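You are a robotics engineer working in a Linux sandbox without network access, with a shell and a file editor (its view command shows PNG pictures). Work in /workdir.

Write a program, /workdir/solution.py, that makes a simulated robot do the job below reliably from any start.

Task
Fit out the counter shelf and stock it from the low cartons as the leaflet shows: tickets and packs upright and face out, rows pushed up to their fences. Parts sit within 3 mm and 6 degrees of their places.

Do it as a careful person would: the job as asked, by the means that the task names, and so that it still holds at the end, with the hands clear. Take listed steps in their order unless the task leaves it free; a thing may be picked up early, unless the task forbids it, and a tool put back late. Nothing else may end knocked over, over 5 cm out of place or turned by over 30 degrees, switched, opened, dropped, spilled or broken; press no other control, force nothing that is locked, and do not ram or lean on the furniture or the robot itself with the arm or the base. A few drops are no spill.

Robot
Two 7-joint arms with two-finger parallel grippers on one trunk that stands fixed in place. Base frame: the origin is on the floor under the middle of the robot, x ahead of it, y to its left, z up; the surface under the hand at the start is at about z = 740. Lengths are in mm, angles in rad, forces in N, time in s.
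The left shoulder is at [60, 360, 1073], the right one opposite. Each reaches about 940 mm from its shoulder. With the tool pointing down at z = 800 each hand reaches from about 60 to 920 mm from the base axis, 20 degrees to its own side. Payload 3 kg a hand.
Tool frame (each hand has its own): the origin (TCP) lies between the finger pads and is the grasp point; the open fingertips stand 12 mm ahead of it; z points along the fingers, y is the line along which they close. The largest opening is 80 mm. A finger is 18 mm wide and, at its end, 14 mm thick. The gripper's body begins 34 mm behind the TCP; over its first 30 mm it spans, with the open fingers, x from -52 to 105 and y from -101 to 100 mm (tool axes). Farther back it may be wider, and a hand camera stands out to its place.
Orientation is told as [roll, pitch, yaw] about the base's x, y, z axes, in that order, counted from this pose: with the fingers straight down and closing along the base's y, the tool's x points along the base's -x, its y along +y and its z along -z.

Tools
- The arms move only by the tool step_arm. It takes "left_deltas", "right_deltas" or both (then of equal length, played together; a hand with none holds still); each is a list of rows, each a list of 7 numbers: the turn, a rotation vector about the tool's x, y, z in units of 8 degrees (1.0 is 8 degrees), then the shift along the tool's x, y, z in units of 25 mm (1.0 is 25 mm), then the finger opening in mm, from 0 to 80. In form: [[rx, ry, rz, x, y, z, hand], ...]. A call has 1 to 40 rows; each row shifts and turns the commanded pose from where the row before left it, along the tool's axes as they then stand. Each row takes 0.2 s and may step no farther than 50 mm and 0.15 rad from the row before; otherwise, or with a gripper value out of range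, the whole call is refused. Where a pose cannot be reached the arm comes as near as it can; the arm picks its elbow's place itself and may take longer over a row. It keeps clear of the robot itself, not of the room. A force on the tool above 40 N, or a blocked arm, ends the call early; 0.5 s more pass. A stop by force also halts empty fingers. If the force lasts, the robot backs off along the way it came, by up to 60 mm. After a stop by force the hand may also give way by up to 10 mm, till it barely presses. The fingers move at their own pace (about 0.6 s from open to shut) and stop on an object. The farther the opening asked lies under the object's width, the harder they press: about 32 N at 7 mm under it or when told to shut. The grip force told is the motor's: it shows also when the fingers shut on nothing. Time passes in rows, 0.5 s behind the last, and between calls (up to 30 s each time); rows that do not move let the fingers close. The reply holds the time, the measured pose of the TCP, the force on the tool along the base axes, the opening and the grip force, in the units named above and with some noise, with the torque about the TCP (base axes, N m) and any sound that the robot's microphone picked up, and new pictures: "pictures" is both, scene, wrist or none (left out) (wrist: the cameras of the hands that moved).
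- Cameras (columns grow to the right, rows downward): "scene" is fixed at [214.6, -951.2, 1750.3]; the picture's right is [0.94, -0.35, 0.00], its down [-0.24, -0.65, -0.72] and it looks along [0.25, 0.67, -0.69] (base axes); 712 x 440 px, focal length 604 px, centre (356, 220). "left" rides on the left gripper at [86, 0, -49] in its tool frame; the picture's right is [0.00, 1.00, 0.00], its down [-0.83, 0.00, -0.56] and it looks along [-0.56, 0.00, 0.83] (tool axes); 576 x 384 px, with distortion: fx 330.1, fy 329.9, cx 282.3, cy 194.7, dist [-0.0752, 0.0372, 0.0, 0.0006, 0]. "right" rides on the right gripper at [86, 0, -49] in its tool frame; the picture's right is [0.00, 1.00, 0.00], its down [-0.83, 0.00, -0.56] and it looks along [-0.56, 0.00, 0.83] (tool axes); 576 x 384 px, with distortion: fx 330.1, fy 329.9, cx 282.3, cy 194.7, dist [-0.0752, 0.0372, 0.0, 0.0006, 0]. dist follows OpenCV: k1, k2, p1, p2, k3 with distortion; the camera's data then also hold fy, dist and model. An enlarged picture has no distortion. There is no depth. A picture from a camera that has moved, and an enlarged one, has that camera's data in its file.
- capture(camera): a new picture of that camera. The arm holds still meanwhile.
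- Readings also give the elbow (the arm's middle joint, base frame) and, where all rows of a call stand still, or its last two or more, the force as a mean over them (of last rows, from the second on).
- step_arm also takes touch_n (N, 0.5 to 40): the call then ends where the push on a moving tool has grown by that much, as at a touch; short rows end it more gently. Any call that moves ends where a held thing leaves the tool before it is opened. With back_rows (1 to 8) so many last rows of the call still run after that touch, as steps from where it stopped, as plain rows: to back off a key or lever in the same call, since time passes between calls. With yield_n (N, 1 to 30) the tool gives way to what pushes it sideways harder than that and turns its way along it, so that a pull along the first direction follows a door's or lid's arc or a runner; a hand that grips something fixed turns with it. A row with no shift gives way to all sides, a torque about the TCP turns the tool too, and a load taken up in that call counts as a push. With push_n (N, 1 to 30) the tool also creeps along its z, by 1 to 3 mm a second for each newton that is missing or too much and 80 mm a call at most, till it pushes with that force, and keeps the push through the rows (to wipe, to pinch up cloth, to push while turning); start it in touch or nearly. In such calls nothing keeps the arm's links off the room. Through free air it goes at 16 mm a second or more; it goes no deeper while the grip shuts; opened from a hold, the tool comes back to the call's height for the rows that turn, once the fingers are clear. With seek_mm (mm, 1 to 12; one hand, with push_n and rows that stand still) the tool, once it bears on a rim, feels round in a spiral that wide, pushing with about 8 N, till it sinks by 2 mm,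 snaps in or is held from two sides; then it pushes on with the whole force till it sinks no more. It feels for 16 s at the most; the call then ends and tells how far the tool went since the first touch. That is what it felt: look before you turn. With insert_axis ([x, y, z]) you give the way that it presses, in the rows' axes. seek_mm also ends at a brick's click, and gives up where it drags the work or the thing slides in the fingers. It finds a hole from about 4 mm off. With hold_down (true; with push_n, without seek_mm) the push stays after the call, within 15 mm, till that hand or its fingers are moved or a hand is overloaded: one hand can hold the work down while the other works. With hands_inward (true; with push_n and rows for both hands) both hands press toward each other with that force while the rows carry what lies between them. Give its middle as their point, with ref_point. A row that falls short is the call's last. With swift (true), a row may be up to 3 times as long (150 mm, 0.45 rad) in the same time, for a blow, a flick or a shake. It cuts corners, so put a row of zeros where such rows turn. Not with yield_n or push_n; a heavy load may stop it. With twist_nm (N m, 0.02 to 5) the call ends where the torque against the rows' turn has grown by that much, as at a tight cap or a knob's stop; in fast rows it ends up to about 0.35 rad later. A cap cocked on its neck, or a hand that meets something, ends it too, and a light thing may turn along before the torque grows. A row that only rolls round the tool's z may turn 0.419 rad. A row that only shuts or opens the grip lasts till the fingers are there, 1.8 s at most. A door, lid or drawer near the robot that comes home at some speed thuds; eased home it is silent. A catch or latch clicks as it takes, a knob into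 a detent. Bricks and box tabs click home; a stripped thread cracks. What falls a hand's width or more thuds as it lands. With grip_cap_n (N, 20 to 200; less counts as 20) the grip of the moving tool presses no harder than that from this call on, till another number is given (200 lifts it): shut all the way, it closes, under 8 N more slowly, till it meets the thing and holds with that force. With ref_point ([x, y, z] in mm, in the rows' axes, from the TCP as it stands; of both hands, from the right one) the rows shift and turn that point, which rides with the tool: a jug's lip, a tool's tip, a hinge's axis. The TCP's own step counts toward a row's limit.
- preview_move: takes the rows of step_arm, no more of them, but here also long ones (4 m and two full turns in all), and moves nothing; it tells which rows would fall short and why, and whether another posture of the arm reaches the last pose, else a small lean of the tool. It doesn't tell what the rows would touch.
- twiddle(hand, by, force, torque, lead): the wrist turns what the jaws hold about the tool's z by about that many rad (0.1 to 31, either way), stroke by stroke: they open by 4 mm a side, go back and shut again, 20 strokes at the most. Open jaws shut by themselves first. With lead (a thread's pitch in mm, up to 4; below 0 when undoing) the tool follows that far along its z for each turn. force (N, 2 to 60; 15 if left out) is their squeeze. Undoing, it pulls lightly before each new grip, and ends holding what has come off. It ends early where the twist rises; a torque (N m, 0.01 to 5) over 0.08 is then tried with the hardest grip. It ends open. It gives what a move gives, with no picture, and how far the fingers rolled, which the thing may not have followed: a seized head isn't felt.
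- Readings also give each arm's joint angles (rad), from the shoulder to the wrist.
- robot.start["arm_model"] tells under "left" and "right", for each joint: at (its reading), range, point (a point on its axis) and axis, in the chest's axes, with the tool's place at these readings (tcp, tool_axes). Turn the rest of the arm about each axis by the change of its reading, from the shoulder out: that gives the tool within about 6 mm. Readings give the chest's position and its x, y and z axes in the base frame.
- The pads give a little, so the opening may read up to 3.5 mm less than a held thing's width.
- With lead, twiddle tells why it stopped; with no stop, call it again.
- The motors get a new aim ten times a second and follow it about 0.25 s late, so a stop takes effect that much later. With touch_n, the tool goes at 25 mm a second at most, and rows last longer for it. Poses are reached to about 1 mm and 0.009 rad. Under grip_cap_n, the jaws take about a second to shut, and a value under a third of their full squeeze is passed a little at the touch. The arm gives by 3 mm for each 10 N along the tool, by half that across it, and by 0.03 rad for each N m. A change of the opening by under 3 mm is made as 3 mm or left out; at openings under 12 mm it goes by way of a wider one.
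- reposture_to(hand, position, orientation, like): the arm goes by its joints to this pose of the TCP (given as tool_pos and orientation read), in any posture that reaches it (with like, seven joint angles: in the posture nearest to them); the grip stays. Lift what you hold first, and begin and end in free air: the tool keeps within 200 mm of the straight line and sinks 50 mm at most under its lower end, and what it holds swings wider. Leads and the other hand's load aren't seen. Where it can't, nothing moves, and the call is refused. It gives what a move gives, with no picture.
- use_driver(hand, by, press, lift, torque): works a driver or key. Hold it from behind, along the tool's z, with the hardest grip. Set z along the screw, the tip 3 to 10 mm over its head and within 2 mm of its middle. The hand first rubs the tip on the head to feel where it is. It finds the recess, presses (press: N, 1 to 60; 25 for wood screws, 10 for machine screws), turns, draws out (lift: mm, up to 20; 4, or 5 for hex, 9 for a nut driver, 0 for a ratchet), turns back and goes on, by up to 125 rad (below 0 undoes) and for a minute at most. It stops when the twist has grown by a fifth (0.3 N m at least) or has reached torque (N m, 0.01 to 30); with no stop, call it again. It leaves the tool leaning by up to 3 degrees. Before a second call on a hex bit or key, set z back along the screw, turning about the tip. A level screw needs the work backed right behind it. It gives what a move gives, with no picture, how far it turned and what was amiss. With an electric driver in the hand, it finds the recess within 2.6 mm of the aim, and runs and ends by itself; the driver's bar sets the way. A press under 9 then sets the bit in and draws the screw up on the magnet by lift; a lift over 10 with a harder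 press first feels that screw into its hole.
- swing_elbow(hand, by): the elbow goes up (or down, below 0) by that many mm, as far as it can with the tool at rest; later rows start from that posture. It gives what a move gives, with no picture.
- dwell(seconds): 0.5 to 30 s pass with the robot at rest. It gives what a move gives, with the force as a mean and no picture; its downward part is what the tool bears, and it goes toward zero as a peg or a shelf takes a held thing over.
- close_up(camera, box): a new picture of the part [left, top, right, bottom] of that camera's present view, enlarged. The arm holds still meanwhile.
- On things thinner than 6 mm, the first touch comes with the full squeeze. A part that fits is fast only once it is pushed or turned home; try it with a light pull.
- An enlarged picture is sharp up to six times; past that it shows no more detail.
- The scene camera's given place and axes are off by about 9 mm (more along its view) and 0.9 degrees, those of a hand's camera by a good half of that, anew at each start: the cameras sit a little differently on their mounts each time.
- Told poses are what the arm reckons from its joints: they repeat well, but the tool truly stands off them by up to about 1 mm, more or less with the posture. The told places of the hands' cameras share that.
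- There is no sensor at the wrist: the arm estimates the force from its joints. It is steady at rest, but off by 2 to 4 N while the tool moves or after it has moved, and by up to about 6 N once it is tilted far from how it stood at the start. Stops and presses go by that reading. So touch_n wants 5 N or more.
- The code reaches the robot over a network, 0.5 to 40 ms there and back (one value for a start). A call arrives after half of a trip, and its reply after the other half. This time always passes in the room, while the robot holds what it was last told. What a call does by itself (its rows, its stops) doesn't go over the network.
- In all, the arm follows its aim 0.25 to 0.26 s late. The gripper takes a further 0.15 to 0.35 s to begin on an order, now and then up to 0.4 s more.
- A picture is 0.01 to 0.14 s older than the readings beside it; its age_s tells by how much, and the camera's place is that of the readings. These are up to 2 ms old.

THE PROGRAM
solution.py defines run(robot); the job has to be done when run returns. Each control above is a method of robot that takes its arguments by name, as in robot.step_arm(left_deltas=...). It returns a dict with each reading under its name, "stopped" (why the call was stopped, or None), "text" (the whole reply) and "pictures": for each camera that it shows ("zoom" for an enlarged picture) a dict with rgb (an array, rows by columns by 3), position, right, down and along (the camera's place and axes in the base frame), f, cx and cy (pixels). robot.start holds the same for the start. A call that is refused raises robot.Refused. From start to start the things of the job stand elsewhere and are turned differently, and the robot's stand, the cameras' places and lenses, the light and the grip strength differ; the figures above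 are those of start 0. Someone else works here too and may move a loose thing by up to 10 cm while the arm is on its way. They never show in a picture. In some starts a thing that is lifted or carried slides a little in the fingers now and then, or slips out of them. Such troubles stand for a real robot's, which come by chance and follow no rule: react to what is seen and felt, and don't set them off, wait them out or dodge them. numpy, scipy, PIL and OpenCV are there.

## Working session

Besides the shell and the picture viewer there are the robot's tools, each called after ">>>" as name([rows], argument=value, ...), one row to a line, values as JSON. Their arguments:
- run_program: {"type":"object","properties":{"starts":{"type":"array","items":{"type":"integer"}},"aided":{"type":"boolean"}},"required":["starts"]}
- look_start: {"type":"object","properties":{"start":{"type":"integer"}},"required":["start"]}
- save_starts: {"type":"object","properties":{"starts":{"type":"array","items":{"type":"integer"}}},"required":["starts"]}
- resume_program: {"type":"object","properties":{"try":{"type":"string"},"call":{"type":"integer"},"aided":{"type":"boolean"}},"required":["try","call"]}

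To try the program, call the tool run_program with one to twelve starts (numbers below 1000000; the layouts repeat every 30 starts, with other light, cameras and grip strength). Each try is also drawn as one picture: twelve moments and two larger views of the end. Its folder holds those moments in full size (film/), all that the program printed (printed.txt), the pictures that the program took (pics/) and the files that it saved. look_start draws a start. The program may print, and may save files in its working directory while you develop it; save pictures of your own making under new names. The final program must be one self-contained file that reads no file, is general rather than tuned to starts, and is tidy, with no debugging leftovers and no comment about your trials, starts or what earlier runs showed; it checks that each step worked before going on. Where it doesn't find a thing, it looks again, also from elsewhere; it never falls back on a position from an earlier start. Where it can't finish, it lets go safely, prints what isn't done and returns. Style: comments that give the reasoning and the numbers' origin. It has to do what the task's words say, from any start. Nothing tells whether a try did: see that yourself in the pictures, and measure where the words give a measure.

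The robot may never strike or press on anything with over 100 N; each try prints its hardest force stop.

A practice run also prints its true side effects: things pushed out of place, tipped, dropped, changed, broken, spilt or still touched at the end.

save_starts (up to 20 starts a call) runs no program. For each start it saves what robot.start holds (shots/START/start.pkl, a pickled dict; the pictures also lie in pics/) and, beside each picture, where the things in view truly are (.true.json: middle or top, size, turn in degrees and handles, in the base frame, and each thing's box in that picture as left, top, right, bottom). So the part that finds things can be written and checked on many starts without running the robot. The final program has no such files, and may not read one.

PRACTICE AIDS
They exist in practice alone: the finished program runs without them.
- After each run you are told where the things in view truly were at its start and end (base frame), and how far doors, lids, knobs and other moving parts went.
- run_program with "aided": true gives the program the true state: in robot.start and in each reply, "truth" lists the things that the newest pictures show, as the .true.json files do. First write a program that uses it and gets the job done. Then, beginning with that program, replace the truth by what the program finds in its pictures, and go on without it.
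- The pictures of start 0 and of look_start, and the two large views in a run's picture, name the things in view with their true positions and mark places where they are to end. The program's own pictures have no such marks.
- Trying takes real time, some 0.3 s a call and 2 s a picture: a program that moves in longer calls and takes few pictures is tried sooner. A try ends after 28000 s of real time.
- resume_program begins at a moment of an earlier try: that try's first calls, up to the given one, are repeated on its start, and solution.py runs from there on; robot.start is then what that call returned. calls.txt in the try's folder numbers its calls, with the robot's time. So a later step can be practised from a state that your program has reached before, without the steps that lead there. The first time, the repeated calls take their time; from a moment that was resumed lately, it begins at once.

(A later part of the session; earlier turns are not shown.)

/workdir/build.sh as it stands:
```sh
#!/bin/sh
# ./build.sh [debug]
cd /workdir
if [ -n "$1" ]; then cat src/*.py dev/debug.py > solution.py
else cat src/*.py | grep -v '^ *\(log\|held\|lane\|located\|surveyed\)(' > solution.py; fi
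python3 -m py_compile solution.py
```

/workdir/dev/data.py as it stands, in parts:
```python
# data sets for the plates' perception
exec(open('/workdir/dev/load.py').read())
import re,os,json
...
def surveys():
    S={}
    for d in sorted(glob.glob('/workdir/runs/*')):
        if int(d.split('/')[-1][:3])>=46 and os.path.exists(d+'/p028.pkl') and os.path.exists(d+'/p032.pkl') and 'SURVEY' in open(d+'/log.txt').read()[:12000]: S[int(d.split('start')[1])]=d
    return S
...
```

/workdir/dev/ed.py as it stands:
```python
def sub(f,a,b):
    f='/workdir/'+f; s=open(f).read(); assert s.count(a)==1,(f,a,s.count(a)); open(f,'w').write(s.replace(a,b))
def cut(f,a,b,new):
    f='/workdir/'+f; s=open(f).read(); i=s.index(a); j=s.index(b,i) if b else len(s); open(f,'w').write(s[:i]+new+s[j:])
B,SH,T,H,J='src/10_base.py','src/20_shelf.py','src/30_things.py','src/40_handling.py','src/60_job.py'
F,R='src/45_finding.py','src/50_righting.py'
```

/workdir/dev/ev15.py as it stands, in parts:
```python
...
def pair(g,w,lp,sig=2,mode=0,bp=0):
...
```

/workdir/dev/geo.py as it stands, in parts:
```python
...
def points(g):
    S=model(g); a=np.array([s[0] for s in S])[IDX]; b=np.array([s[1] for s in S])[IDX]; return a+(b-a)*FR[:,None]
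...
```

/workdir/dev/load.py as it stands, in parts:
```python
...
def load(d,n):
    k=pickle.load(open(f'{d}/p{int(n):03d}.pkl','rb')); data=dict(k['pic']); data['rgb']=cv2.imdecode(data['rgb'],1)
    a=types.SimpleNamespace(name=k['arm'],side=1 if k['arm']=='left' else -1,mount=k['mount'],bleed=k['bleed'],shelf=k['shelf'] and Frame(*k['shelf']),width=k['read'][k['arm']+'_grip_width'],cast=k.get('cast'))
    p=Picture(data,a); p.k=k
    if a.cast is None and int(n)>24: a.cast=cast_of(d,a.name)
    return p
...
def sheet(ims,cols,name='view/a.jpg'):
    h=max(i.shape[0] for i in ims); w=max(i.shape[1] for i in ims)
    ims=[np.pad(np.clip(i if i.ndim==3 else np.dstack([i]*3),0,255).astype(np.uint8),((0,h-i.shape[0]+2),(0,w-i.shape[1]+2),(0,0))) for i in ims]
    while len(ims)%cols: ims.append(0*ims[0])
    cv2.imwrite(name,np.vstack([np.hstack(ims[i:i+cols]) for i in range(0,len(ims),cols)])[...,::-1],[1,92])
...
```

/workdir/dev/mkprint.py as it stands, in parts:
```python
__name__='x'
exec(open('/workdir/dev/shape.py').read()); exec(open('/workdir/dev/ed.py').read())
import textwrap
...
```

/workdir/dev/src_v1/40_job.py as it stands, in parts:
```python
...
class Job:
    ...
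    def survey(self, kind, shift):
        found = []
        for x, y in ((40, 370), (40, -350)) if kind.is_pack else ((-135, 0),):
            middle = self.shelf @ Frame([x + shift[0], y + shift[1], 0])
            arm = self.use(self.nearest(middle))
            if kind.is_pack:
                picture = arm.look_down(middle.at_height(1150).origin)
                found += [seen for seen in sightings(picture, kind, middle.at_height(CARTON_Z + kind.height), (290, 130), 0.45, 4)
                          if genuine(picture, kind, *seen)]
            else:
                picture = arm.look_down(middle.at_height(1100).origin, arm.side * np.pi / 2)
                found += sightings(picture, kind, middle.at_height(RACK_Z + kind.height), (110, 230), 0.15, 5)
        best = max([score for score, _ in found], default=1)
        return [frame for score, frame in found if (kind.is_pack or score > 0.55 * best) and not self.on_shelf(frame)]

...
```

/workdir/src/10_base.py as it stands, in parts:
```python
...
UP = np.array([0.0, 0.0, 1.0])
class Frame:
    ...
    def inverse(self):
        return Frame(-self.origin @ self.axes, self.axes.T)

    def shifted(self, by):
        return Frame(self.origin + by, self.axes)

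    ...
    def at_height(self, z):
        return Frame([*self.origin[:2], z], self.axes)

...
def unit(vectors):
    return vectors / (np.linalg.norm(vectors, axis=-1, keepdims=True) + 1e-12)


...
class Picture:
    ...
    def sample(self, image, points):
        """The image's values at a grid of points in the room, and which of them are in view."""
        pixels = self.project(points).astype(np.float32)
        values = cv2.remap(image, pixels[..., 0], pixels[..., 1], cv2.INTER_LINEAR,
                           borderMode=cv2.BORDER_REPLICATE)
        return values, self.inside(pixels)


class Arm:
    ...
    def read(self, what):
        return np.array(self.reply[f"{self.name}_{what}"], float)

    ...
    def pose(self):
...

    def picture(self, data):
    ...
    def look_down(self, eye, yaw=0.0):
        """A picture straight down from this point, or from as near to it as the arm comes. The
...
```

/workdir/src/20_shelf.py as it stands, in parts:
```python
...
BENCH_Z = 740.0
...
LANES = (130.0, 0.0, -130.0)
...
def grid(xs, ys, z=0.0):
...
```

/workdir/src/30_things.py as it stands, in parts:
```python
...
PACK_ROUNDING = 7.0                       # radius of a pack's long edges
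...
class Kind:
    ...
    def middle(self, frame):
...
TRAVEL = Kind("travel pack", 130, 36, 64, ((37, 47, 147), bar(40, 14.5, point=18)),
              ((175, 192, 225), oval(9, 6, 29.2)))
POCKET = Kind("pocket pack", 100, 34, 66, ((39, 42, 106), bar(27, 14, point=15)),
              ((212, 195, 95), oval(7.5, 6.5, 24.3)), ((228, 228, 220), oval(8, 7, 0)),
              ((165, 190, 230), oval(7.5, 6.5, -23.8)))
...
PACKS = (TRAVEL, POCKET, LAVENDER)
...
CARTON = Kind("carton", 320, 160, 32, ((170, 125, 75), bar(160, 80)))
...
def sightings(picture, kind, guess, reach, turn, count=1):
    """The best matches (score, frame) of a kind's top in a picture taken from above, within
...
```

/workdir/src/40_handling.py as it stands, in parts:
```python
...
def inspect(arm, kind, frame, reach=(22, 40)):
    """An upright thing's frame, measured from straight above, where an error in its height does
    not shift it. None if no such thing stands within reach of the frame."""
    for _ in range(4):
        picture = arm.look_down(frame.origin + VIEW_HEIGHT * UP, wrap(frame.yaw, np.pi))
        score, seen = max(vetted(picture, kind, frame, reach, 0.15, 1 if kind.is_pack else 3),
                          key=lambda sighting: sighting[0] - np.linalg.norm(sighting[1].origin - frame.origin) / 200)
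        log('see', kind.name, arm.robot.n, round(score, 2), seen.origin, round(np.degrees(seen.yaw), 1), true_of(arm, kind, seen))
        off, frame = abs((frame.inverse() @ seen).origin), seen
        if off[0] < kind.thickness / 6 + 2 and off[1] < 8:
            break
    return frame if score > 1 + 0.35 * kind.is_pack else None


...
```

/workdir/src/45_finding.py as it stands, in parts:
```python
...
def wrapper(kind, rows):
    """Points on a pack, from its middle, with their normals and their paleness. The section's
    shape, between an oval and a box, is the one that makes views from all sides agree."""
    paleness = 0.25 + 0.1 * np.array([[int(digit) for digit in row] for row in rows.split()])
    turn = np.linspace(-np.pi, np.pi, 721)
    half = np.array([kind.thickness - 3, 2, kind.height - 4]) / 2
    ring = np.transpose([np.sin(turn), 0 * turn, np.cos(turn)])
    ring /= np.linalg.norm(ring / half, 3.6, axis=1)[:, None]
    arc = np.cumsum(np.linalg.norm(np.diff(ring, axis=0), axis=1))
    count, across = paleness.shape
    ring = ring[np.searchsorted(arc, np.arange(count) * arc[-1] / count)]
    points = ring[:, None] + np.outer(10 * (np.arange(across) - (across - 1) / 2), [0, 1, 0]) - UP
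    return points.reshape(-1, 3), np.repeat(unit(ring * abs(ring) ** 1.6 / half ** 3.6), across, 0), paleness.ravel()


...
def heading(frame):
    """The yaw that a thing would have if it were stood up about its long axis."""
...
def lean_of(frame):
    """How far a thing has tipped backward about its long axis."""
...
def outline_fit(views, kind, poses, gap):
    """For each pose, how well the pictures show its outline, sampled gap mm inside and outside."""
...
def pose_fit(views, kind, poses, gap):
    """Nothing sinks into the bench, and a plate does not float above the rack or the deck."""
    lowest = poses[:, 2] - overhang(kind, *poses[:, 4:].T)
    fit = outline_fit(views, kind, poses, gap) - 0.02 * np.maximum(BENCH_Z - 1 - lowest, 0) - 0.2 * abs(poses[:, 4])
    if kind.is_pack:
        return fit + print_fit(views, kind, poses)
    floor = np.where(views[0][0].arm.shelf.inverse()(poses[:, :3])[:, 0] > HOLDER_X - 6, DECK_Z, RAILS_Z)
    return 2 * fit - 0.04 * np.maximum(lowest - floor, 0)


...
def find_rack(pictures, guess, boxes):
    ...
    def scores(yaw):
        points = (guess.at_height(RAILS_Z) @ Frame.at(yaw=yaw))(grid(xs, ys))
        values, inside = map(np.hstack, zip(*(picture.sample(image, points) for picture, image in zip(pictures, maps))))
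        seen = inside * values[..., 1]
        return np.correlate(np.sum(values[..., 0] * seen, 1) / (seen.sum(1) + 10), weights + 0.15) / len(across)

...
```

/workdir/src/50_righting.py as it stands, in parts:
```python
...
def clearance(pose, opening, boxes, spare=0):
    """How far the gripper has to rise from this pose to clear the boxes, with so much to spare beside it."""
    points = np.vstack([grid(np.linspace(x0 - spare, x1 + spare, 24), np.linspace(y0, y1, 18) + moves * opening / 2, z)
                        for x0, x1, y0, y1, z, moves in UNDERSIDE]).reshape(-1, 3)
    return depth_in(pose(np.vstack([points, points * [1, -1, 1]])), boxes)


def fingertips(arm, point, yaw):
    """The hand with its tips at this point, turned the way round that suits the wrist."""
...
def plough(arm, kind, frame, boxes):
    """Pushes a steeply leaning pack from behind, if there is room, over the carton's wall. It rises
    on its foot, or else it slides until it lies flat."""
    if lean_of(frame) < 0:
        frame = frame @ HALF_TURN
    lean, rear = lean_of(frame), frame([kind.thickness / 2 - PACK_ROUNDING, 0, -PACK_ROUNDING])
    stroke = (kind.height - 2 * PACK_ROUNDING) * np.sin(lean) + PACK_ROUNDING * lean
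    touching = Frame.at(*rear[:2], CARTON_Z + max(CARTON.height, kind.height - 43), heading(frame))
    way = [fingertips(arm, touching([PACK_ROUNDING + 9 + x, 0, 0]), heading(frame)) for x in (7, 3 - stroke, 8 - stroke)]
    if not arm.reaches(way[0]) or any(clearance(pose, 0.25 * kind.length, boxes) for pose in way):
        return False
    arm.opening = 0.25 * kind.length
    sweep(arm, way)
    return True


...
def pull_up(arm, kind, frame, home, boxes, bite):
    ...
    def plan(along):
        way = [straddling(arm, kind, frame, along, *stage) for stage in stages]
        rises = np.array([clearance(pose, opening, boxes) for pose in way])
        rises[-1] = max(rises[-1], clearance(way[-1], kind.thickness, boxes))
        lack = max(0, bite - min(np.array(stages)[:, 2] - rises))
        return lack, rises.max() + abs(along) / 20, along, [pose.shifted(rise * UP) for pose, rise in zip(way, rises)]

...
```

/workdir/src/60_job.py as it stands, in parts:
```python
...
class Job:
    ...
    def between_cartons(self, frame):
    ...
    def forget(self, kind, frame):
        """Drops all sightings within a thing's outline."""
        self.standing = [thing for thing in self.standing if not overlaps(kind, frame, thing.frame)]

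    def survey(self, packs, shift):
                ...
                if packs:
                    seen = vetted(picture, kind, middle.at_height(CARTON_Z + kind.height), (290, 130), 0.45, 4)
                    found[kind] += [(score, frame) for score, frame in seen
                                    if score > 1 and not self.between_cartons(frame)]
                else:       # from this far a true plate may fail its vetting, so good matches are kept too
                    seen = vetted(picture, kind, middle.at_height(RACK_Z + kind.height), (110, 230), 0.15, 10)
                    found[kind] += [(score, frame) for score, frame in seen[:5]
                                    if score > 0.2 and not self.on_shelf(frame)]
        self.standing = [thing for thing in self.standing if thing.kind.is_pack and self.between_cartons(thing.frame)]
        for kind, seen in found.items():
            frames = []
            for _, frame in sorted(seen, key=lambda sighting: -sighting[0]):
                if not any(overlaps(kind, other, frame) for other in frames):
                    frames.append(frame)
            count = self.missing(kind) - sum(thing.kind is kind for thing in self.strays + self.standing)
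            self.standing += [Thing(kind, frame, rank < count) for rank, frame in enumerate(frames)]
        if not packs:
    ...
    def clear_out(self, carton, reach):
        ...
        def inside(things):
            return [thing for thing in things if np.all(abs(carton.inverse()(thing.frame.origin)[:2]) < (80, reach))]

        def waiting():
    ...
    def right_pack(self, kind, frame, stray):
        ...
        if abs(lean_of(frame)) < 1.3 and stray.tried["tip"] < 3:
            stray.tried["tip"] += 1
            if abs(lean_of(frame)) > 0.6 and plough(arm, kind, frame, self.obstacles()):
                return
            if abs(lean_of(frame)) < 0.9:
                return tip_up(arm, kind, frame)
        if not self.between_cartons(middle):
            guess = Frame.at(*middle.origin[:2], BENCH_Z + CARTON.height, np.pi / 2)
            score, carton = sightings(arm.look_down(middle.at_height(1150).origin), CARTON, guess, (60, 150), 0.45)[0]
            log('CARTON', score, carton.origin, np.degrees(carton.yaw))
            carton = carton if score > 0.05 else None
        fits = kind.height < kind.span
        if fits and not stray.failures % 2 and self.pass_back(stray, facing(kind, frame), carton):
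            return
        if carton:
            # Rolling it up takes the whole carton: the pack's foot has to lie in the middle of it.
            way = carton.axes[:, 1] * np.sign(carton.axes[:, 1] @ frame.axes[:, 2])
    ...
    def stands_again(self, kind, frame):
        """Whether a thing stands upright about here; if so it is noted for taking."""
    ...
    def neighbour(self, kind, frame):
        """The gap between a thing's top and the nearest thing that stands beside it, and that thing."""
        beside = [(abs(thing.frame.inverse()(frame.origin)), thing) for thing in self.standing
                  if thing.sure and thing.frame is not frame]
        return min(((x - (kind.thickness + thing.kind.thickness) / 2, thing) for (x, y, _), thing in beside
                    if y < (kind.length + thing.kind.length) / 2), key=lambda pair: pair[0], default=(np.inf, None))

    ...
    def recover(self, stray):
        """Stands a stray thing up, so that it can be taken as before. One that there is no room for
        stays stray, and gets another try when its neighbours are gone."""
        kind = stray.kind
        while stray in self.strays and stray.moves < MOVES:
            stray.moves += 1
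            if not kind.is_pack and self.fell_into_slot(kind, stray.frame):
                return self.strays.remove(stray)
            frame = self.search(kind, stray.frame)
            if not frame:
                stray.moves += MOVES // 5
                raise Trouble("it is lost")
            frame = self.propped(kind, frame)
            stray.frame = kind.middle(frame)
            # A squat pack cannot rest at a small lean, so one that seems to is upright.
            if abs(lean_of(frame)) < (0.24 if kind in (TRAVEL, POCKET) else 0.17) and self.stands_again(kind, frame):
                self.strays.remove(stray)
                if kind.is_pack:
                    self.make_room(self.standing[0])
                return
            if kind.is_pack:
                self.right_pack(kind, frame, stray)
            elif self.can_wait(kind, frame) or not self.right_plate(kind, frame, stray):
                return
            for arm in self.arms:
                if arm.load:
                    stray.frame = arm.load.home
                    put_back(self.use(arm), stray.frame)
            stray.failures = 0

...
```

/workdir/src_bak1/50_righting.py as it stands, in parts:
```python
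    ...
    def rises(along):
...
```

```bash
cd /workdir; python3 - <<'E'
exec(open('dev/ed.py').read())
sub(H,'''                          key=lambda sighting: sighting[0] - np.linalg.norm(sighting[1].origin - frame.origin) / 200)''','''                          key=lambda match: match[0] - np.linalg.norm(match[1].origin - frame.origin) / 200)''')
sub(F,'''    return points.reshape(-1, 3), np.repeat(unit(ring * abs(ring) ** 1.6 / half ** 3.6), across, 0), paleness.ravel()''','''    normals = np.repeat(unit(ring * abs(ring) ** 1.6 / half ** 3.6), across, 0)
    return points.reshape(-1, 3), normals, paleness.ravel()''')
sub(F,'''    fit = outline_fit(views, kind, poses, gap) - 0.02 * np.maximum(BENCH_Z - 1 - lowest, 0) - 0.2 * abs(poses[:, 4])''','''    fit = (outline_fit(views, kind, poses, gap)
           - 0.02 * np.maximum(BENCH_Z - 1 - lowest, 0) - 0.2 * abs(poses[:, 4]))''')
sub(F,'''        values, inside = map(np.hstack, zip(*(picture.sample(image, points) for picture, image in zip(pictures, maps))))''','''        samples = [picture.sample(image, points) for picture, image in zip(pictures, maps)]
        values, inside = map(np.hstack, zip(*samples))''')
sub(R,'''    points = np.vstack([grid(np.linspace(x0 - spare, x1 + spare, 24), np.linspace(y0, y1, 18) + moves * opening / 2, z)
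''','''    points = np.vstack([grid(np.linspace(x0 - spare, x1 + spare, 24),
                             np.linspace(y0, y1, 18) + moves * opening / 2, z)
''')
sub(R,'''    stroke = (kind.height - 2''','''    far = (kind.height - 2''')
sub(R,'''    way = [fingertips(arm, touching([PACK_ROUNDING + 9 + x, 0, 0]), heading(frame)) for x in (7, 3 - stroke, 8 - stroke)]''','''    way = [fingertips(arm, touching([PACK_ROUNDING + 9 + x, 0, 0]), heading(frame)) for x in (7, 3 - far, 8 - far)]''')
sub(R,'''        return lack, rises.max() + abs(along) / 20, along, [pose.shifted(rise * UP) for pose, rise in zip(way, rises)]''','''        raised = [pose.shifted(rise * UP) for pose, rise in zip(way, rises)]
        return lack, rises.max() + abs(along) / 20, along, raised''')
sub(J,'''        self.standing = [thing for thing in self.standing if thing.kind.is_pack and self.between_cartons(thing.frame)]''','''        self.standing = [thing for thing in self.standing
                         if thing.kind.is_pack and self.between_cartons(thing.frame)]''')
sub(J,'''            return [thing for thing in things if np.all(abs(carton.inverse()(thing.frame.origin)[:2]) < (80, reach))]''','''            return [thing for thing in things
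                    if np.all(abs(carton.inverse()(thing.frame.origin)[:2]) < (80, reach))]''')
sub(J,'''            score, carton = sightings(arm.look_down(middle.at_height(1150).origin), CARTON, guess, (60, 150), 0.45)[0]''','''            picture = arm.look_down(middle.at_height(1150).origin)
            score, carton = sightings(picture, CARTON, guess, (60, 150), 0.45)[0]''')
sub(J,'''        return min(((x - (kind.thickness + thing.kind.thickness) / 2, thing) for (x, y, _), thing in beside
                    if y < (kind.length + thing.kind.length) / 2), key=lambda pair: pair[0], default=(np.inf, None))''','''        gaps = [(x - (kind.thickness + thing.kind.thickness) / 2, thing) for (x, y, _), thing in beside
                if y < (kind.length + thing.kind.length) / 2]
        return min(gaps, key=lambda pair: pair[0], default=(np.inf, None))''')
sub(J,'''            if abs(lean_of(frame)) < (0.24 if kind in (TRAVEL, POCKET) else 0.17) and self.stands_again(kind, frame):''','''            upright = abs(lean_of(frame)) < (0.24 if kind in (TRAVEL, POCKET) else 0.17)
            if upright and self.stands_again(kind, frame):''')
E
python3 dev/fake.py | wc -l; ./build.sh d; rm -rf src_bak3; cp -r src src_bak3
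```

```text
20
```

>>> run_program(starts=[100,101,102,103,104,105,106,107,108,109])

```text
start 100: the program ran to its end; ended at 938 s after 428 calls; force stops 0; side effects: none; picture: runs/069_start100/film.png
truly, at the start (base frame, mm): lane divider middle [345.0, 155.0, 774.0], turned -90.0 degrees; lane divider middle [344.0, -45.0, 774.0], turned -90.0 degrees; lane divider middle [376.0, 155.0, 774.0], turned -90.0 degrees; lane divider middle [375.0, -45.0, 774.0], turned -90.0 degrees; long front fence middle [315.0, 204.0, 767.0], turned -90.0 degrees; blue price ticket middle [282.0, -70.0, 771.0], turned -90.0 degrees; short front fence middle [314.0, 55.0, 767.0], turned -90.0 degrees; yellow price ticket middle [284.0, 180.0, 771.0], turned -90.0 degrees; long front fence middle [313.0, -94.0, 767.0], turned -90.0 degrees; purple price ticket middle [283.0, 55.0, 771.0], turned -90.0 degrees; lavender wipes pack middle [327.0, 393.0, 787.0], turned -76.0 degrees; pocket wipes pack middle [388.0, 406.0, 777.0], turned -80.0 degrees; travel wipes pack middle [450.0, 420.0, 776.0], turned -77.0 degrees; lavender wipes pack middle [512.0, 433.0, 787.0], turned 101.0 degrees; pocket wipes pack middle [573.0, 446.0, 777.0], turned -76.0 degrees; travel wipes pack middle [332.0, -290.0, 776.0], turned -92.0 degrees
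truly, at the end (base frame, mm): lane divider middle [542.0, 254.0, 784.0], turned 0.0 degrees; lane divider middle [542.0, -6.0, 784.0], turned -180.0 degrees; lane divider middle [542.0, 106.0, 784.0], turned 0.0 degrees; lane divider middle [542.0, -154.0, 784.0], turned -180.0 degrees; long front fence middle [464.0, 180.0, 777.0], turned -90.0 degrees; blue price ticket middle [440.0, 180.0, 781.0], turned -90.0 degrees; short front fence middle [464.0, 51.0, 777.0], turned -90.0 degrees; yellow price ticket middle [440.0, 51.0, 782.0], turned -90.0 degrees; long front fence middle [464.0, -79.0, 777.0], turned -90.0 degrees; purple price ticket middle [440.0, -80.0, 781.0], turned -90.0 degrees; lavender wipes pack middle [513.0, -80.0, 811.0], turned -90.0 degrees; pocket wipes pack middle [517.0, 50.0, 801.0], turned -90.0 degrees; travel wipes pack middle [558.0, 180.0, 800.0], turned -90.0 degrees; lavender wipes pack middle [483.0, -79.0, 811.0], turned -90.0 degrees; pocket wipes pack middle [553.0, 51.0, 801.0], turned -90.0 degrees; travel wipes pack middle [520.0, 181.0, 800.0], turned -90.0 degrees

start 101: the program ran to its end; ended at 1016 s after 487 calls; force stops 0; side effects: none; picture: runs/069_start101/film.png
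truly, at the start (base frame, mm): lane divider middle [517.0, 237.0, 774.0], turned -93.0 degrees; lane divider middle [507.0, 38.0, 774.0], turned -93.0 degrees; lane divider middle [548.0, 236.0, 774.0], turned -93.0 degrees; lane divider middle [538.0, 36.0, 774.0], turned -93.0 degrees; long front fence middle [489.0, 288.0, 767.0], turned -93.0 degrees; blue price ticket middle [443.0, 16.0, 771.0], turned -93.0 degrees; short front fence middle [481.0, 139.0, 767.0], turned -93.0 degrees; yellow price ticket middle [456.0, 265.0, 771.0], turned -93.0 degrees; long front fence middle [473.0, -10.0, 767.0], turned -93.0 degrees; purple price ticket middle [450.0, 141.0, 771.0], turned -93.0 degrees; lavender wipes pack middle [593.0, 481.0, 787.0], turned -76.0 degrees; pocket wipes pack middle [654.0, 494.0, 777.0], turned -79.0 degrees; travel wipes pack middle [716.0, 508.0, 776.0], turned -76.0 degrees; lavender wipes pack middle [777.0, 522.0, 787.0], turned 102.0 degrees; travel wipes pack middle [533.0, -187.0, 776.0], turned -92.0 degrees; lavender wipes pack middle [596.0, -190.0, 787.0], turned -95.0 degrees
truly, at the end (base frame, mm): lane divider middle [692.0, 354.0, 784.0], turned 0.0 degrees; lane divider middle [692.0, 94.0, 784.0], turned 0.0 degrees; lane divider middle [693.0, 206.0, 784.0], turned 0.0 degrees; lane divider middle [692.0, -54.0, 784.0], turned 180.0 degrees; long front fence middle [614.0, 281.0, 777.0], turned -90.0 degrees; blue price ticket middle [590.0, 280.0, 782.0], turned -90.0 degrees; short front fence middle [614.0, 150.0, 777.0], turned -90.0 degrees; yellow price ticket middle [591.0, 149.0, 782.0], turned -90.0 degrees; long front fence middle [614.0, 21.0, 777.0], turned -90.0 degrees; purple price ticket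 middle [590.0, 20.0, 781.0], turned -90.0 degrees; lavender wipes pack middle [693.0, 21.0, 811.0], turned -90.0 degrees; pocket wipes pack middle [668.0, 149.0, 801.0], turned -90.0 degrees; travel wipes pack middle [708.0, 280.0, 800.0], turned -90.0 degrees; lavender wipes pack middle [723.0, 20.0, 811.0], turned -90.0 degrees; pocket wipes pack middle [702.0, 150.0, 801.0], turned -90.0 degrees; travel wipes pack middle [670.0, 280.0, 800.0], turned -90.0 degrees

start 102: the program ran to its end; ended at 1609 s after 754 calls; force stops 0; side effects: none; picture: runs/069_start102/film.png
truly, at the start (base frame, mm): lane divider middle [469.0, 169.0, 774.0], turned -90.0 degrees; lane divider middle [469.0, -31.0, 774.0], turned -90.0 degrees; lane divider middle [500.0, 169.0, 774.0], turned -90.0 degrees; lane divider middle [500.0, -31.0, 774.0], turned -90.0 degrees; long front fence middle [438.0, 218.0, 767.0], turned -90.0 degrees; blue price ticket middle [408.0, -56.0, 771.0], turned -90.0 degrees; short front fence middle [438.0, 69.0, 767.0], turned -90.0 degrees; yellow price ticket middle [407.0, 194.0, 771.0], turned -90.0 degrees; long front fence middle [439.0, -80.0, 767.0], turned -90.0 degrees; purple price ticket middle [407.0, 69.0, 771.0], turned -90.0 degrees; lavender wipes pack middle [479.0, 408.0, 787.0], turned -82.0 degrees; pocket wipes pack middle [542.0, 415.0, 777.0], turned -86.0 degrees; travel wipes pack middle [604.0, 422.0, 776.0], turned -83.0 degrees; lavender wipes pack middle [667.0, 428.0, 787.0], turned 95.0 degrees; pocket wipes pack middle [730.0, 435.0, 777.0], turned -82.0 degrees; travel wipes pack middle [492.0, -303.0, 776.0], turned -88.0 degrees
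truly, at the end (base frame, mm): lane divider middle [642.0, 254.0, 784.0], turned 0.0 degrees; lane divider middle [643.0, -5.0, 784.0], turned -180.0 degrees; lane divider middle [642.0, 106.0, 784.0], turned 0.0 degrees; lane divider middle [643.0, -154.0, 784.0], turned -180.0 degrees; long front fence middle [564.0, 181.0, 777.0], turned -90.0 degrees; blue price ticket middle [539.0, 180.0, 782.0], turned -90.0 degrees; short front fence middle [565.0, 51.0, 778.0], turned -90.0 degrees; yellow price ticket middle [540.0, 51.0, 782.0], turned -90.0 degrees; long front fence middle [564.0, -80.0, 777.0], turned -90.0 degrees; purple price ticket middle [540.0, -80.0, 781.0], turned -90.0 degrees; lavender wipes pack middle [613.0, -78.0, 811.0], turned -90.0 degrees; pocket wipes pack middle [618.0, 51.0, 801.0], turned -90.0 degrees; travel wipes pack middle [658.0, 180.0, 800.0], turned -90.0 degrees; lavender wipes pack middle [583.0, -80.0, 811.0], turned -90.0 degrees; pocket wipes pack middle [653.0, 51.0, 801.0], turned -90.0 degrees; travel wipes pack middle [620.0, 180.0, 800.0], turned -90.0 degrees

 268 purple ticket it slipped out of the fingers; L287:tNone? L302:tNone? L317:tNone? L332:tNone? L347:tNone?
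 580 lavender pack it slipped out of the fingers; L593:tNone? L611:tNone? L621:tNone? L664:tNone? L674:tNone? L691:tNone? L734:tNone?

start 103: the program ran to its end; ended at 931 s after 454 calls; force stops 0; side effects: none; picture: runs/069_start103/film.png
truly, at the start (base frame, mm): lane divider middle [465.0, 257.0, 774.0], turned -92.0 degrees; lane divider middle [458.0, 57.0, 774.0], turned -92.0 degrees; lane divider middle [496.0, 256.0, 774.0], turned -92.0 degrees; lane divider middle [489.0, 56.0, 774.0], turned -92.0 degrees; long front fence middle [436.0, 307.0, 767.0], turned -92.0 degrees; blue price ticket middle [395.0, 34.0, 771.0], turned -92.0 degrees; short front fence middle [431.0, 158.0, 767.0], turned -92.0 degrees; yellow price ticket middle [404.0, 284.0, 771.0], turned -92.0 degrees; long front fence middle [426.0, 9.0, 767.0], turned -92.0 degrees; purple price ticket middle [400.0, 159.0, 771.0], turned -92.0 degrees; lavender wipes pack middle [456.0, 502.0, 787.0], turned -93.0 degrees; pocket wipes pack middle [518.0, 497.0, 777.0], turned -97.0 degrees; travel wipes pack middle [581.0, 491.0, 776.0], turned -94.0 degrees; lavender wipes pack middle [644.0, 486.0, 787.0], turned 84.0 degrees; pocket wipes pack middle [707.0, 481.0, 777.0], turned -93.0 degrees; travel wipes pack middle [432.0, -184.0, 776.0], turned -94.0 degrees
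truly, at the end (base frame, mm): lane divider middle [643.0, 354.0, 784.0], turned 0.0 degrees; lane divider middle [642.0, -54.0, 784.0], turned 180.0 degrees; lane divider middle [643.0, 206.0, 784.0], turned 0.0 degrees; lane divider middle [643.0, 94.0, 784.0], turned 0.0 degrees; long front fence middle [564.0, 280.0, 777.0], turned -90.0 degrees; blue price ticket middle [540.0, 280.0, 782.0], turned -90.0 degrees; short front fence middle [564.0, 149.0, 777.0], turned -90.0 degrees; yellow price ticket middle [540.0, 150.0, 781.0], turned -90.0 degrees; long front fence middle [564.0, 21.0, 777.0], turned -90.0 degrees; purple price ticket middle [540.0, 20.0, 782.0], turned -90.0 degrees; lavender wipes pack middle [674.0, 21.0, 811.0], turned -90.0 degrees; pocket wipes pack middle [617.0, 151.0, 801.0], turned -90.0 degrees; travel wipes pack middle [658.0, 279.0, 800.0], turned -90.0 degrees; lavender wipes pack middle [644.0, 20.0, 811.0], turned -90.0 degrees; pocket wipes pack middle [652.0, 150.0, 801.0], turned -90.0 degrees; travel wipes pack middle [620.0, 280.0, 800.0], turned -90.0 degrees

start 104: the program ran to its end; ended at 962 s after 465 calls; force stops 0; side effects: none; picture: runs/069_start104/film.png
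truly, at the start (base frame, mm): lane divider middle [398.0, 170.0, 774.0], turned -92.0 degrees; lane divider middle [392.0, -30.0, 774.0], turned -92.0 degrees; lane divider middle [429.0, 169.0, 774.0], turned -92.0 degrees; lane divider middle [423.0, -31.0, 774.0], turned -92.0 degrees; long front fence middle [369.0, 220.0, 767.0], turned -92.0 degrees; blue price ticket middle [330.0, -53.0, 771.0], turned -92.0 degrees; short front fence middle [364.0, 71.0, 767.0], turned -92.0 degrees; yellow price ticket middle [337.0, 197.0, 771.0], turned -92.0 degrees; long front fence middle [360.0, -78.0, 767.0], turned -92.0 degrees; purple price ticket middle [333.0, 72.0, 771.0], turned -92.0 degrees; lavender wipes pack middle [366.0, 435.0, 787.0], turned -82.0 degrees; pocket wipes pack middle [429.0, 442.0, 777.0], turned -86.0 degrees; travel wipes pack middle [491.0, 449.0, 776.0], turned -83.0 degrees; lavender wipes pack middle [554.0, 456.0, 787.0], turned 95.0 degrees; pocket wipes pack middle [617.0, 462.0, 777.0], turned -82.0 degrees; travel wipes pack middle [417.0, -250.0, 776.0], turned -89.0 degrees
truly, at the end (base frame, mm): lane divider middle [592.0, 44.0, 784.0], turned 0.0 degrees; lane divider middle [593.0, 156.0, 784.0], turned 0.0 degrees; lane divider middle [592.0, -104.0, 784.0], turned 180.0 degrees; long front fence middle [514.0, 230.0, 777.0], turned -90.0 degrees; blue price ticket middle [490.0, 230.0, 781.0], turned -90.0 degrees; short front fence middle [514.0, 100.0, 777.0], turned -90.0 degrees; yellow price ticket middle [489.0, 101.0, 782.0], turned -90.0 degrees; long front fence middle [514.0, -31.0, 777.0], turned -90.0 degrees; purple price ticket middle [490.0, -29.0, 782.0], turned -90.0 degrees; lavender wipes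 pack middle [564.0, -30.0, 811.0], turned -90.0 degrees; pocket wipes pack middle [568.0, 100.0, 801.0], turned -90.0 degrees; travel wipes pack middle [607.0, 230.0, 800.0], turned -90.0 degrees; lavender wipes pack middle [533.0, -30.0, 811.0], turned -90.0 degrees; pocket wipes pack middle [602.0, 100.0, 801.0], turned -90.0 degrees; lavender wipes pack middle [594.0, -29.0, 811.0], turned -90.0 degrees; pocket wipes pack middle [533.0, 100.0, 801.0], turned -90.0 degrees

start 105: the program ran to its end; ended at 903 s after 421 calls; force stops 0; side effects: none; picture: runs/069_start105/film.png
truly, at the start (base frame, mm): lane divider middle [363.0, 200.0, 774.0], turned -90.0 degrees; lane divider middle [363.0, 0.0, 774.0], turned -90.0 degrees; lane divider middle [394.0, 200.0, 774.0], turned -90.0 degrees; lane divider middle [394.0, 0.0, 774.0], turned -90.0 degrees; long front fence middle [332.0, 249.0, 767.0], turned -90.0 degrees; blue price ticket middle [301.0, -25.0, 771.0], turned -90.0 degrees; short front fence middle [332.0, 100.0, 767.0], turned -90.0 degrees; yellow price ticket middle [301.0, 225.0, 771.0], turned -90.0 degrees; long front fence middle [332.0, -49.0, 767.0], turned -90.0 degrees; purple price ticket middle [301.0, 100.0, 771.0], turned -90.0 degrees; lavender wipes pack middle [432.0, 421.0, 787.0], turned -84.0 degrees; pocket wipes pack middle [495.0, 426.0, 777.0], turned -87.0 degrees; travel wipes pack middle [558.0, 431.0, 776.0], turned -84.0 degrees; lavender wipes pack middle [620.0, 436.0, 787.0], turned 94.0 degrees; pocket wipes pack middle [683.0, 441.0, 777.0], turned -83.0 degrees; travel wipes pack middle [325.0, -247.0, 776.0], turned -88.0 degrees
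truly, at the end (base frame, mm): lane divider middle [542.0, 304.0, 784.0], turned 0.0 degrees; lane divider middle [543.0, 44.0, 784.0], turned 0.0 degrees; lane divider middle [542.0, 156.0, 784.0], turned 0.0 degrees; lane divider middle [542.0, -104.0, 784.0], turned 180.0 degrees; long front fence middle [464.0, 229.0, 777.0], turned -90.0 degrees; blue price ticket middle [441.0, 230.0, 782.0], turned -90.0 degrees; short front fence middle [464.0, 100.0, 777.0], turned -90.0 degrees; yellow price ticket middle [440.0, 101.0, 781.0], turned -90.0 degrees; long front fence middle [464.0, -30.0, 777.0], turned -90.0 degrees; purple price ticket middle [440.0, -30.0, 781.0], turned -90.0 degrees; lavender wipes pack middle [483.0, -31.0, 811.0], turned -90.0 degrees; pocket wipes pack middle [518.0, 100.0, 801.0], turned -90.0 degrees; travel wipes pack middle [558.0, 230.0, 800.0], turned -90.0 degrees; lavender wipes pack middle [513.0, -30.0, 811.0], turned -90.0 degrees; pocket wipes pack middle [552.0, 100.0, 801.0], turned -90.0 degrees; travel wipes pack middle [520.0, 229.0, 800.0], turned -90.0 degrees

start 106: the program ran to its end; ended at 942 s after 455 calls; force stops 0; side effects: none; picture: runs/069_start106/film.png
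truly, at the start (base frame, mm): lane divider middle [344.0, 145.0, 774.0], turned -86.0 degrees; lane divider middle [357.0, -54.0, 774.0], turned -86.0 degrees; lane divider middle [374.0, 147.0, 774.0], turned -86.0 degrees; lane divider middle [388.0, -52.0, 774.0], turned -86.0 degrees; long front fence middle [309.0, 192.0, 767.0], turned -86.0 degrees; blue price ticket middle [297.0, -84.0, 771.0], turned -86.0 degrees; short front fence middle [320.0, 43.0, 767.0], turned -86.0 degrees; yellow price ticket middle [280.0, 166.0, 771.0], turned -86.0 degrees; long front fence middle [330.0, -105.0, 767.0], turned -86.0 degrees; purple price ticket middle [289.0, 41.0, 771.0], turned -86.0 degrees; lavender wipes pack middle [341.0, 452.0, 787.0], turned -104.0 degrees; pocket wipes pack middle [402.0, 435.0, 777.0], turned -107.0 degrees; travel wipes pack middle [463.0, 418.0, 776.0], turned -104.0 degrees; lavender wipes pack middle [523.0, 401.0, 787.0], turned 74.0 degrees; pocket wipes pack middle [584.0, 384.0, 777.0], turned -103.0 degrees; travel wipes pack middle [304.0, -281.0, 776.0], turned -89.0 degrees
truly, at the end (base frame, mm): lane divider middle [542.0, 106.0, 784.0], turned 0.0 degrees; lane divider middle [543.0, -154.0, 784.0], turned -180.0 degrees; lane divider middle [541.0, 254.0, 784.0], turned 0.0 degrees; lane divider middle [542.0, -6.0, 784.0], turned -180.0 degrees; long front fence middle [464.0, 180.0, 777.0], turned -90.0 degrees; blue price ticket middle [441.0, 180.0, 782.0], turned -90.0 degrees; short front fence middle [464.0, 50.0, 777.0], turned -90.0 degrees; yellow price ticket middle [440.0, 51.0, 781.0], turned -90.0 degrees; long front fence middle [464.0, -80.0, 777.0], turned -90.0 degrees; purple price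 ticket middle [440.0, -80.0, 781.0], turned -90.0 degrees; lavender wipes pack middle [514.0, -81.0, 811.0], turned -90.0 degrees; pocket wipes pack middle [517.0, 50.0, 801.0], turned -90.0 degrees; travel wipes pack middle [558.0, 179.0, 800.0], turned -90.0 degrees; lavender wipes pack middle [484.0, -80.0, 811.0], turned -90.0 degrees; pocket wipes pack middle [552.0, 50.0, 801.0], turned -90.0 degrees; travel wipes pack middle [520.0, 181.0, 800.0], turned -90.0 degrees

start 107: the program ran to its end; ended at 909 s after 439 calls; force stops 0; side effects: none; picture: runs/069_start107/film.png
truly, at the start (base frame, mm): lane divider middle [464.0, 173.0, 774.0], turned -89.0 degrees; lane divider middle [467.0, -27.0, 774.0], turned -89.0 degrees; lane divider middle [495.0, 173.0, 774.0], turned -89.0 degrees; lane divider middle [498.0, -27.0, 774.0], turned -89.0 degrees; long front fence middle [432.0, 221.0, 767.0], turned -89.0 degrees; blue price ticket middle [405.0, -53.0, 771.0], turned -89.0 degrees; short front fence middle [434.0, 72.0, 767.0], turned -89.0 degrees; yellow price ticket middle [401.0, 197.0, 771.0], turned -89.0 degrees; long front fence middle [436.0, -77.0, 767.0], turned -89.0 degrees; purple price ticket middle [403.0, 72.0, 771.0], turned -89.0 degrees; lavender wipes pack middle [494.0, 404.0, 787.0], turned -82.0 degrees; pocket wipes pack middle [557.0, 411.0, 777.0], turned -86.0 degrees; travel wipes pack middle [619.0, 418.0, 776.0], turned -83.0 degrees; lavender wipes pack middle [682.0, 424.0, 787.0], turned 95.0 degrees; pocket wipes pack middle [745.0, 431.0, 777.0], turned -82.0 degrees; travel wipes pack middle [493.0, -280.0, 776.0], turned -90.0 degrees
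truly, at the end (base frame, mm): lane divider middle [642.0, 106.0, 784.0], turned 0.0 degrees; lane divider middle [641.0, -154.0, 784.0], turned -180.0 degrees; lane divider middle [642.0, -6.0, 784.0], turned -180.0 degrees; long front fence middle [565.0, 179.0, 777.0], turned -90.0 degrees; blue price ticket middle [540.0, 180.0, 781.0], turned -90.0 degrees; short front fence middle [564.0, 50.0, 777.0], turned -90.0 degrees; yellow price ticket middle [540.0, 51.0, 782.0], turned -90.0 degrees; long front fence middle [564.0, -80.0, 777.0], turned -90.0 degrees; purple price ticket middle [540.0, -81.0, 781.0], turned -90.0 degrees; lavender wipes pack middle [584.0, -79.0, 811.0], turned -90.0 degrees; pocket wipes pack middle [617.0, 51.0, 801.0], turned -90.0 degrees; lavender wipes pack middle [614.0, -80.0, 811.0], turned -90.0 degrees; pocket wipes pack middle [652.0, 50.0, 801.0], turned -90.0 degrees; lavender wipes pack middle [645.0, -80.0, 811.0], turned -90.0 degrees; pocket wipes pack middle [583.0, 50.0, 801.0], turned -90.0 degrees; lavender wipes pack middle [675.0, -79.0, 811.0], turned -90.0 degrees

start 108: the program ran to its end; ended at 944 s after 447 calls; force stops 0; side effects: none; picture: runs/069_start108/film.png
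truly, at the start (base frame, mm): lane divider middle [340.0, 195.0, 774.0], turned -91.0 degrees; lane divider middle [338.0, -5.0, 774.0], turned -91.0 degrees; lane divider middle [371.0, 195.0, 774.0], turned -91.0 degrees; lane divider middle [369.0, -5.0, 774.0], turned -91.0 degrees; long front fence middle [310.0, 245.0, 767.0], turned -91.0 degrees; blue price ticket middle [276.0, -29.0, 771.0], turned -91.0 degrees; short front fence middle [308.0, 96.0, 767.0], turned -91.0 degrees; yellow price ticket middle [279.0, 221.0, 771.0], turned -91.0 degrees; long front fence middle [306.0, -53.0, 767.0], turned -91.0 degrees; purple price ticket middle [277.0, 96.0, 771.0], turned -91.0 degrees; lavender wipes pack middle [367.0, 439.0, 787.0], turned -85.0 degrees; pocket wipes pack middle [429.0, 443.0, 777.0], turned -88.0 degrees; travel wipes pack middle [492.0, 447.0, 776.0], turned -85.0 degrees; lavender wipes pack middle [555.0, 451.0, 787.0], turned 93.0 degrees; pocket wipes pack middle [618.0, 455.0, 777.0], turned -84.0 degrees; travel wipes pack middle [359.0, -244.0, 776.0], turned -85.0 degrees
truly, at the end (base frame, mm): lane divider middle [542.0, 304.0, 784.0], turned 0.0 degrees; lane divider middle [543.0, 44.0, 784.0], turned 0.0 degrees; lane divider middle [542.0, 156.0, 784.0], turned 0.0 degrees; lane divider middle [542.0, -104.0, 784.0], turned 180.0 degrees; long front fence middle [464.0, 230.0, 777.0], turned -90.0 degrees; blue price ticket middle [441.0, 230.0, 782.0], turned -90.0 degrees; short front fence middle [464.0, 100.0, 777.0], turned -90.0 degrees; yellow price ticket middle [441.0, 100.0, 782.0], turned -90.0 degrees; long front fence middle [464.0, -30.0, 777.0], turned -90.0 degrees; purple price ticket middle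 [441.0, -30.0, 782.0], turned -90.0 degrees; lavender wipes pack middle [513.0, -30.0, 811.0], turned -90.0 degrees; pocket wipes pack middle [517.0, 99.0, 801.0], turned -90.0 degrees; travel wipes pack middle [557.0, 229.0, 800.0], turned -90.0 degrees; lavender wipes pack middle [483.0, -31.0, 811.0], turned -90.0 degrees; pocket wipes pack middle [553.0, 100.0, 801.0], turned -90.0 degrees; travel wipes pack middle [520.0, 229.0, 800.0], turned -90.0 degrees

start 109: the program ran to its end; ended at 1269 s after 589 calls; force stops 0; side effects: none; picture: runs/069_start109/film.png
truly, at the start (base frame, mm): lane divider middle [463.0, 180.0, 774.0], turned -91.0 degrees; lane divider middle [460.0, -20.0, 774.0], turned -91.0 degrees; lane divider middle [494.0, 180.0, 774.0], turned -91.0 degrees; lane divider middle [491.0, -20.0, 774.0], turned -91.0 degrees; long front fence middle [433.0, 229.0, 767.0], turned -91.0 degrees; blue price ticket middle [398.0, -44.0, 771.0], turned -91.0 degrees; short front fence middle [431.0, 80.0, 767.0], turned -91.0 degrees; yellow price ticket middle [401.0, 206.0, 771.0], turned -91.0 degrees; long front fence middle [429.0, -69.0, 767.0], turned -91.0 degrees; purple price ticket middle [400.0, 81.0, 771.0], turned -91.0 degrees; lavender wipes pack middle [499.0, 493.0, 787.0], turned -99.0 degrees; pocket wipes pack middle [561.0, 482.0, 777.0], turned -103.0 degrees; travel wipes pack middle [623.0, 470.0, 776.0], turned -100.0 degrees; lavender wipes pack middle [685.0, 459.0, 787.0], turned 78.0 degrees; pocket wipes pack middle [747.0, 447.0, 777.0], turned -99.0 degrees; travel wipes pack middle [447.0, -246.0, 776.0], turned -89.0 degrees
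truly, at the end (base frame, mm): lane divider middle [641.0, 304.0, 784.0], turned 0.0 degrees; lane divider middle [641.0, -104.0, 784.0], turned -180.0 degrees; lane divider middle [642.0, 156.0, 784.0], turned 0.0 degrees; lane divider middle [641.0, 44.0, 784.0], turned 0.0 degrees; long front fence middle [564.0, 230.0, 777.0], turned -90.0 degrees; blue price ticket middle [540.0, 231.0, 781.0], turned -90.0 degrees; short front fence middle [564.0, 100.0, 777.0], turned -90.0 degrees; yellow price ticket middle [540.0, 100.0, 782.0], turned -90.0 degrees; long front fence middle [564.0, -30.0, 777.0], turned -90.0 degrees; purple price ticket middle [540.0, -30.0, 781.0], turned -90.0 degrees; lavender wipes pack middle [614.0, -29.0, 811.0], turned -90.0 degrees; pocket wipes pack middle [618.0, 101.0, 801.0], turned -90.0 degrees; travel wipes pack middle [658.0, 229.0, 800.0], turned -90.0 degrees; lavender wipes pack middle [584.0, -30.0, 811.0], turned -90.0 degrees; pocket wipes pack middle [653.0, 102.0, 801.0], turned -90.0 degrees; travel wipes pack middle [620.0, 229.0, 800.0], turned -90.0 degrees

 443 lavender pack it slipped out of the fingers; L456:tNone? L482:tNone? L500:tNone? L510:tNone? L553:tNone?
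```

```bash
cd /workdir; ls runs/069_start102/film; python3 -c "
import cv2,glob
for f in sorted(glob.glob('runs/069_start102/film/*'))[-3:]: print(f,cv2.imread(f).shape)"
```

```text
00_0s.png
01_51s.png
02_90s.png
03_147s.png
04_235s.png
05_381s.png
06_524s.png
07_737s.png
08_913s.png
09_1127s.png
10_1325s.png
11_1609s.png
runs/069_start102/film/09_1127s.png (400, 640, 3)
runs/069_start102/film/10_1325s.png (400, 640, 3)
runs/069_start102/film/11_1609s.png (400, 640, 3)
```

View /workdir/runs/069_start102/film.png

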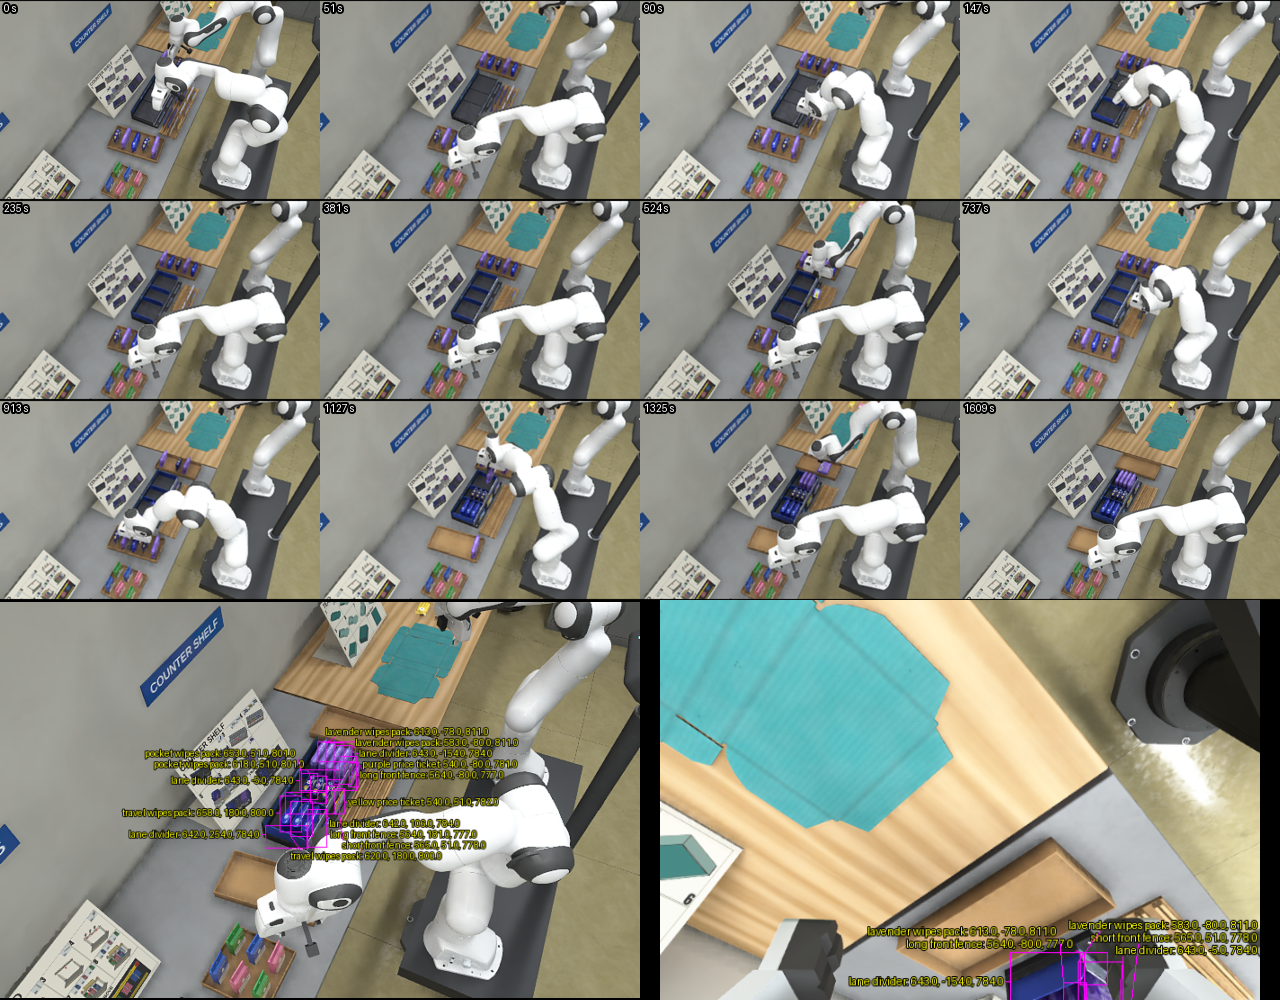

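```bash
cd /workdir; ls runs/069_start102/pics | head -4; ls runs/069_start102/pics | wc -l; ls runs/069_start102/pics | tail -2; cat runs/069_start102/pics/$(ls runs/069_start102/pics | grep json | tail -1) | head -c 600; cat > dev/lanes.py <<'E'
exec(open('/workdir/dev/load.py').read())
import re
ims=[]
for d in sorted(glob.glob(f'/workdir/runs/{sys.argv[1]}*')):
    last={}
    for l in open(d+'/log.txt'):
        if l.startswith('====='): k=l.split()[1]
        if l.startswith('row'): last.setdefault(k,[]).append(int(l.split()[1]))
    row=[]
    for kind,y in zip(PACKS,LANES):
        p=load(d,sorted(set(last[kind.name.split()[0]]))[-1]); h=kind.length/2+6
        row.append(p.sample(p.rgb,p.arm.shelf(grid(np.arange(130,-35,-.9),np.arange(y+h,y-h,-.9),kind.height-4)))[0])
    im=np.hstack(row).clip(0,255).astype(np.uint8).copy(); cv2.putText(im,d.split('start')[1],(2,178),0,.6,(255,255,0),2); ims.append(im)
sheet(ims,3)
E
python3 dev/lanes.py 069
```

```text
000_left.json
000_left.png
000_right.json
000_right.png
344
816_right.json
816_right.png
{"position": [607.4, -76.0, 1003.2], "right": [-1.0, 0.0024, 0.0027], "down": [0.0024, 1.0, -0.0005], "along": [-0.0027, -0.0005, -1.0], "f": 330.1, "cx": 282.3, "cy": 194.7, "fy": 329.9, "dist": [-0.0752, 0.0372, 0.0, 0.0006, 0], "model": "radial", "age_s": 0.032}
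```

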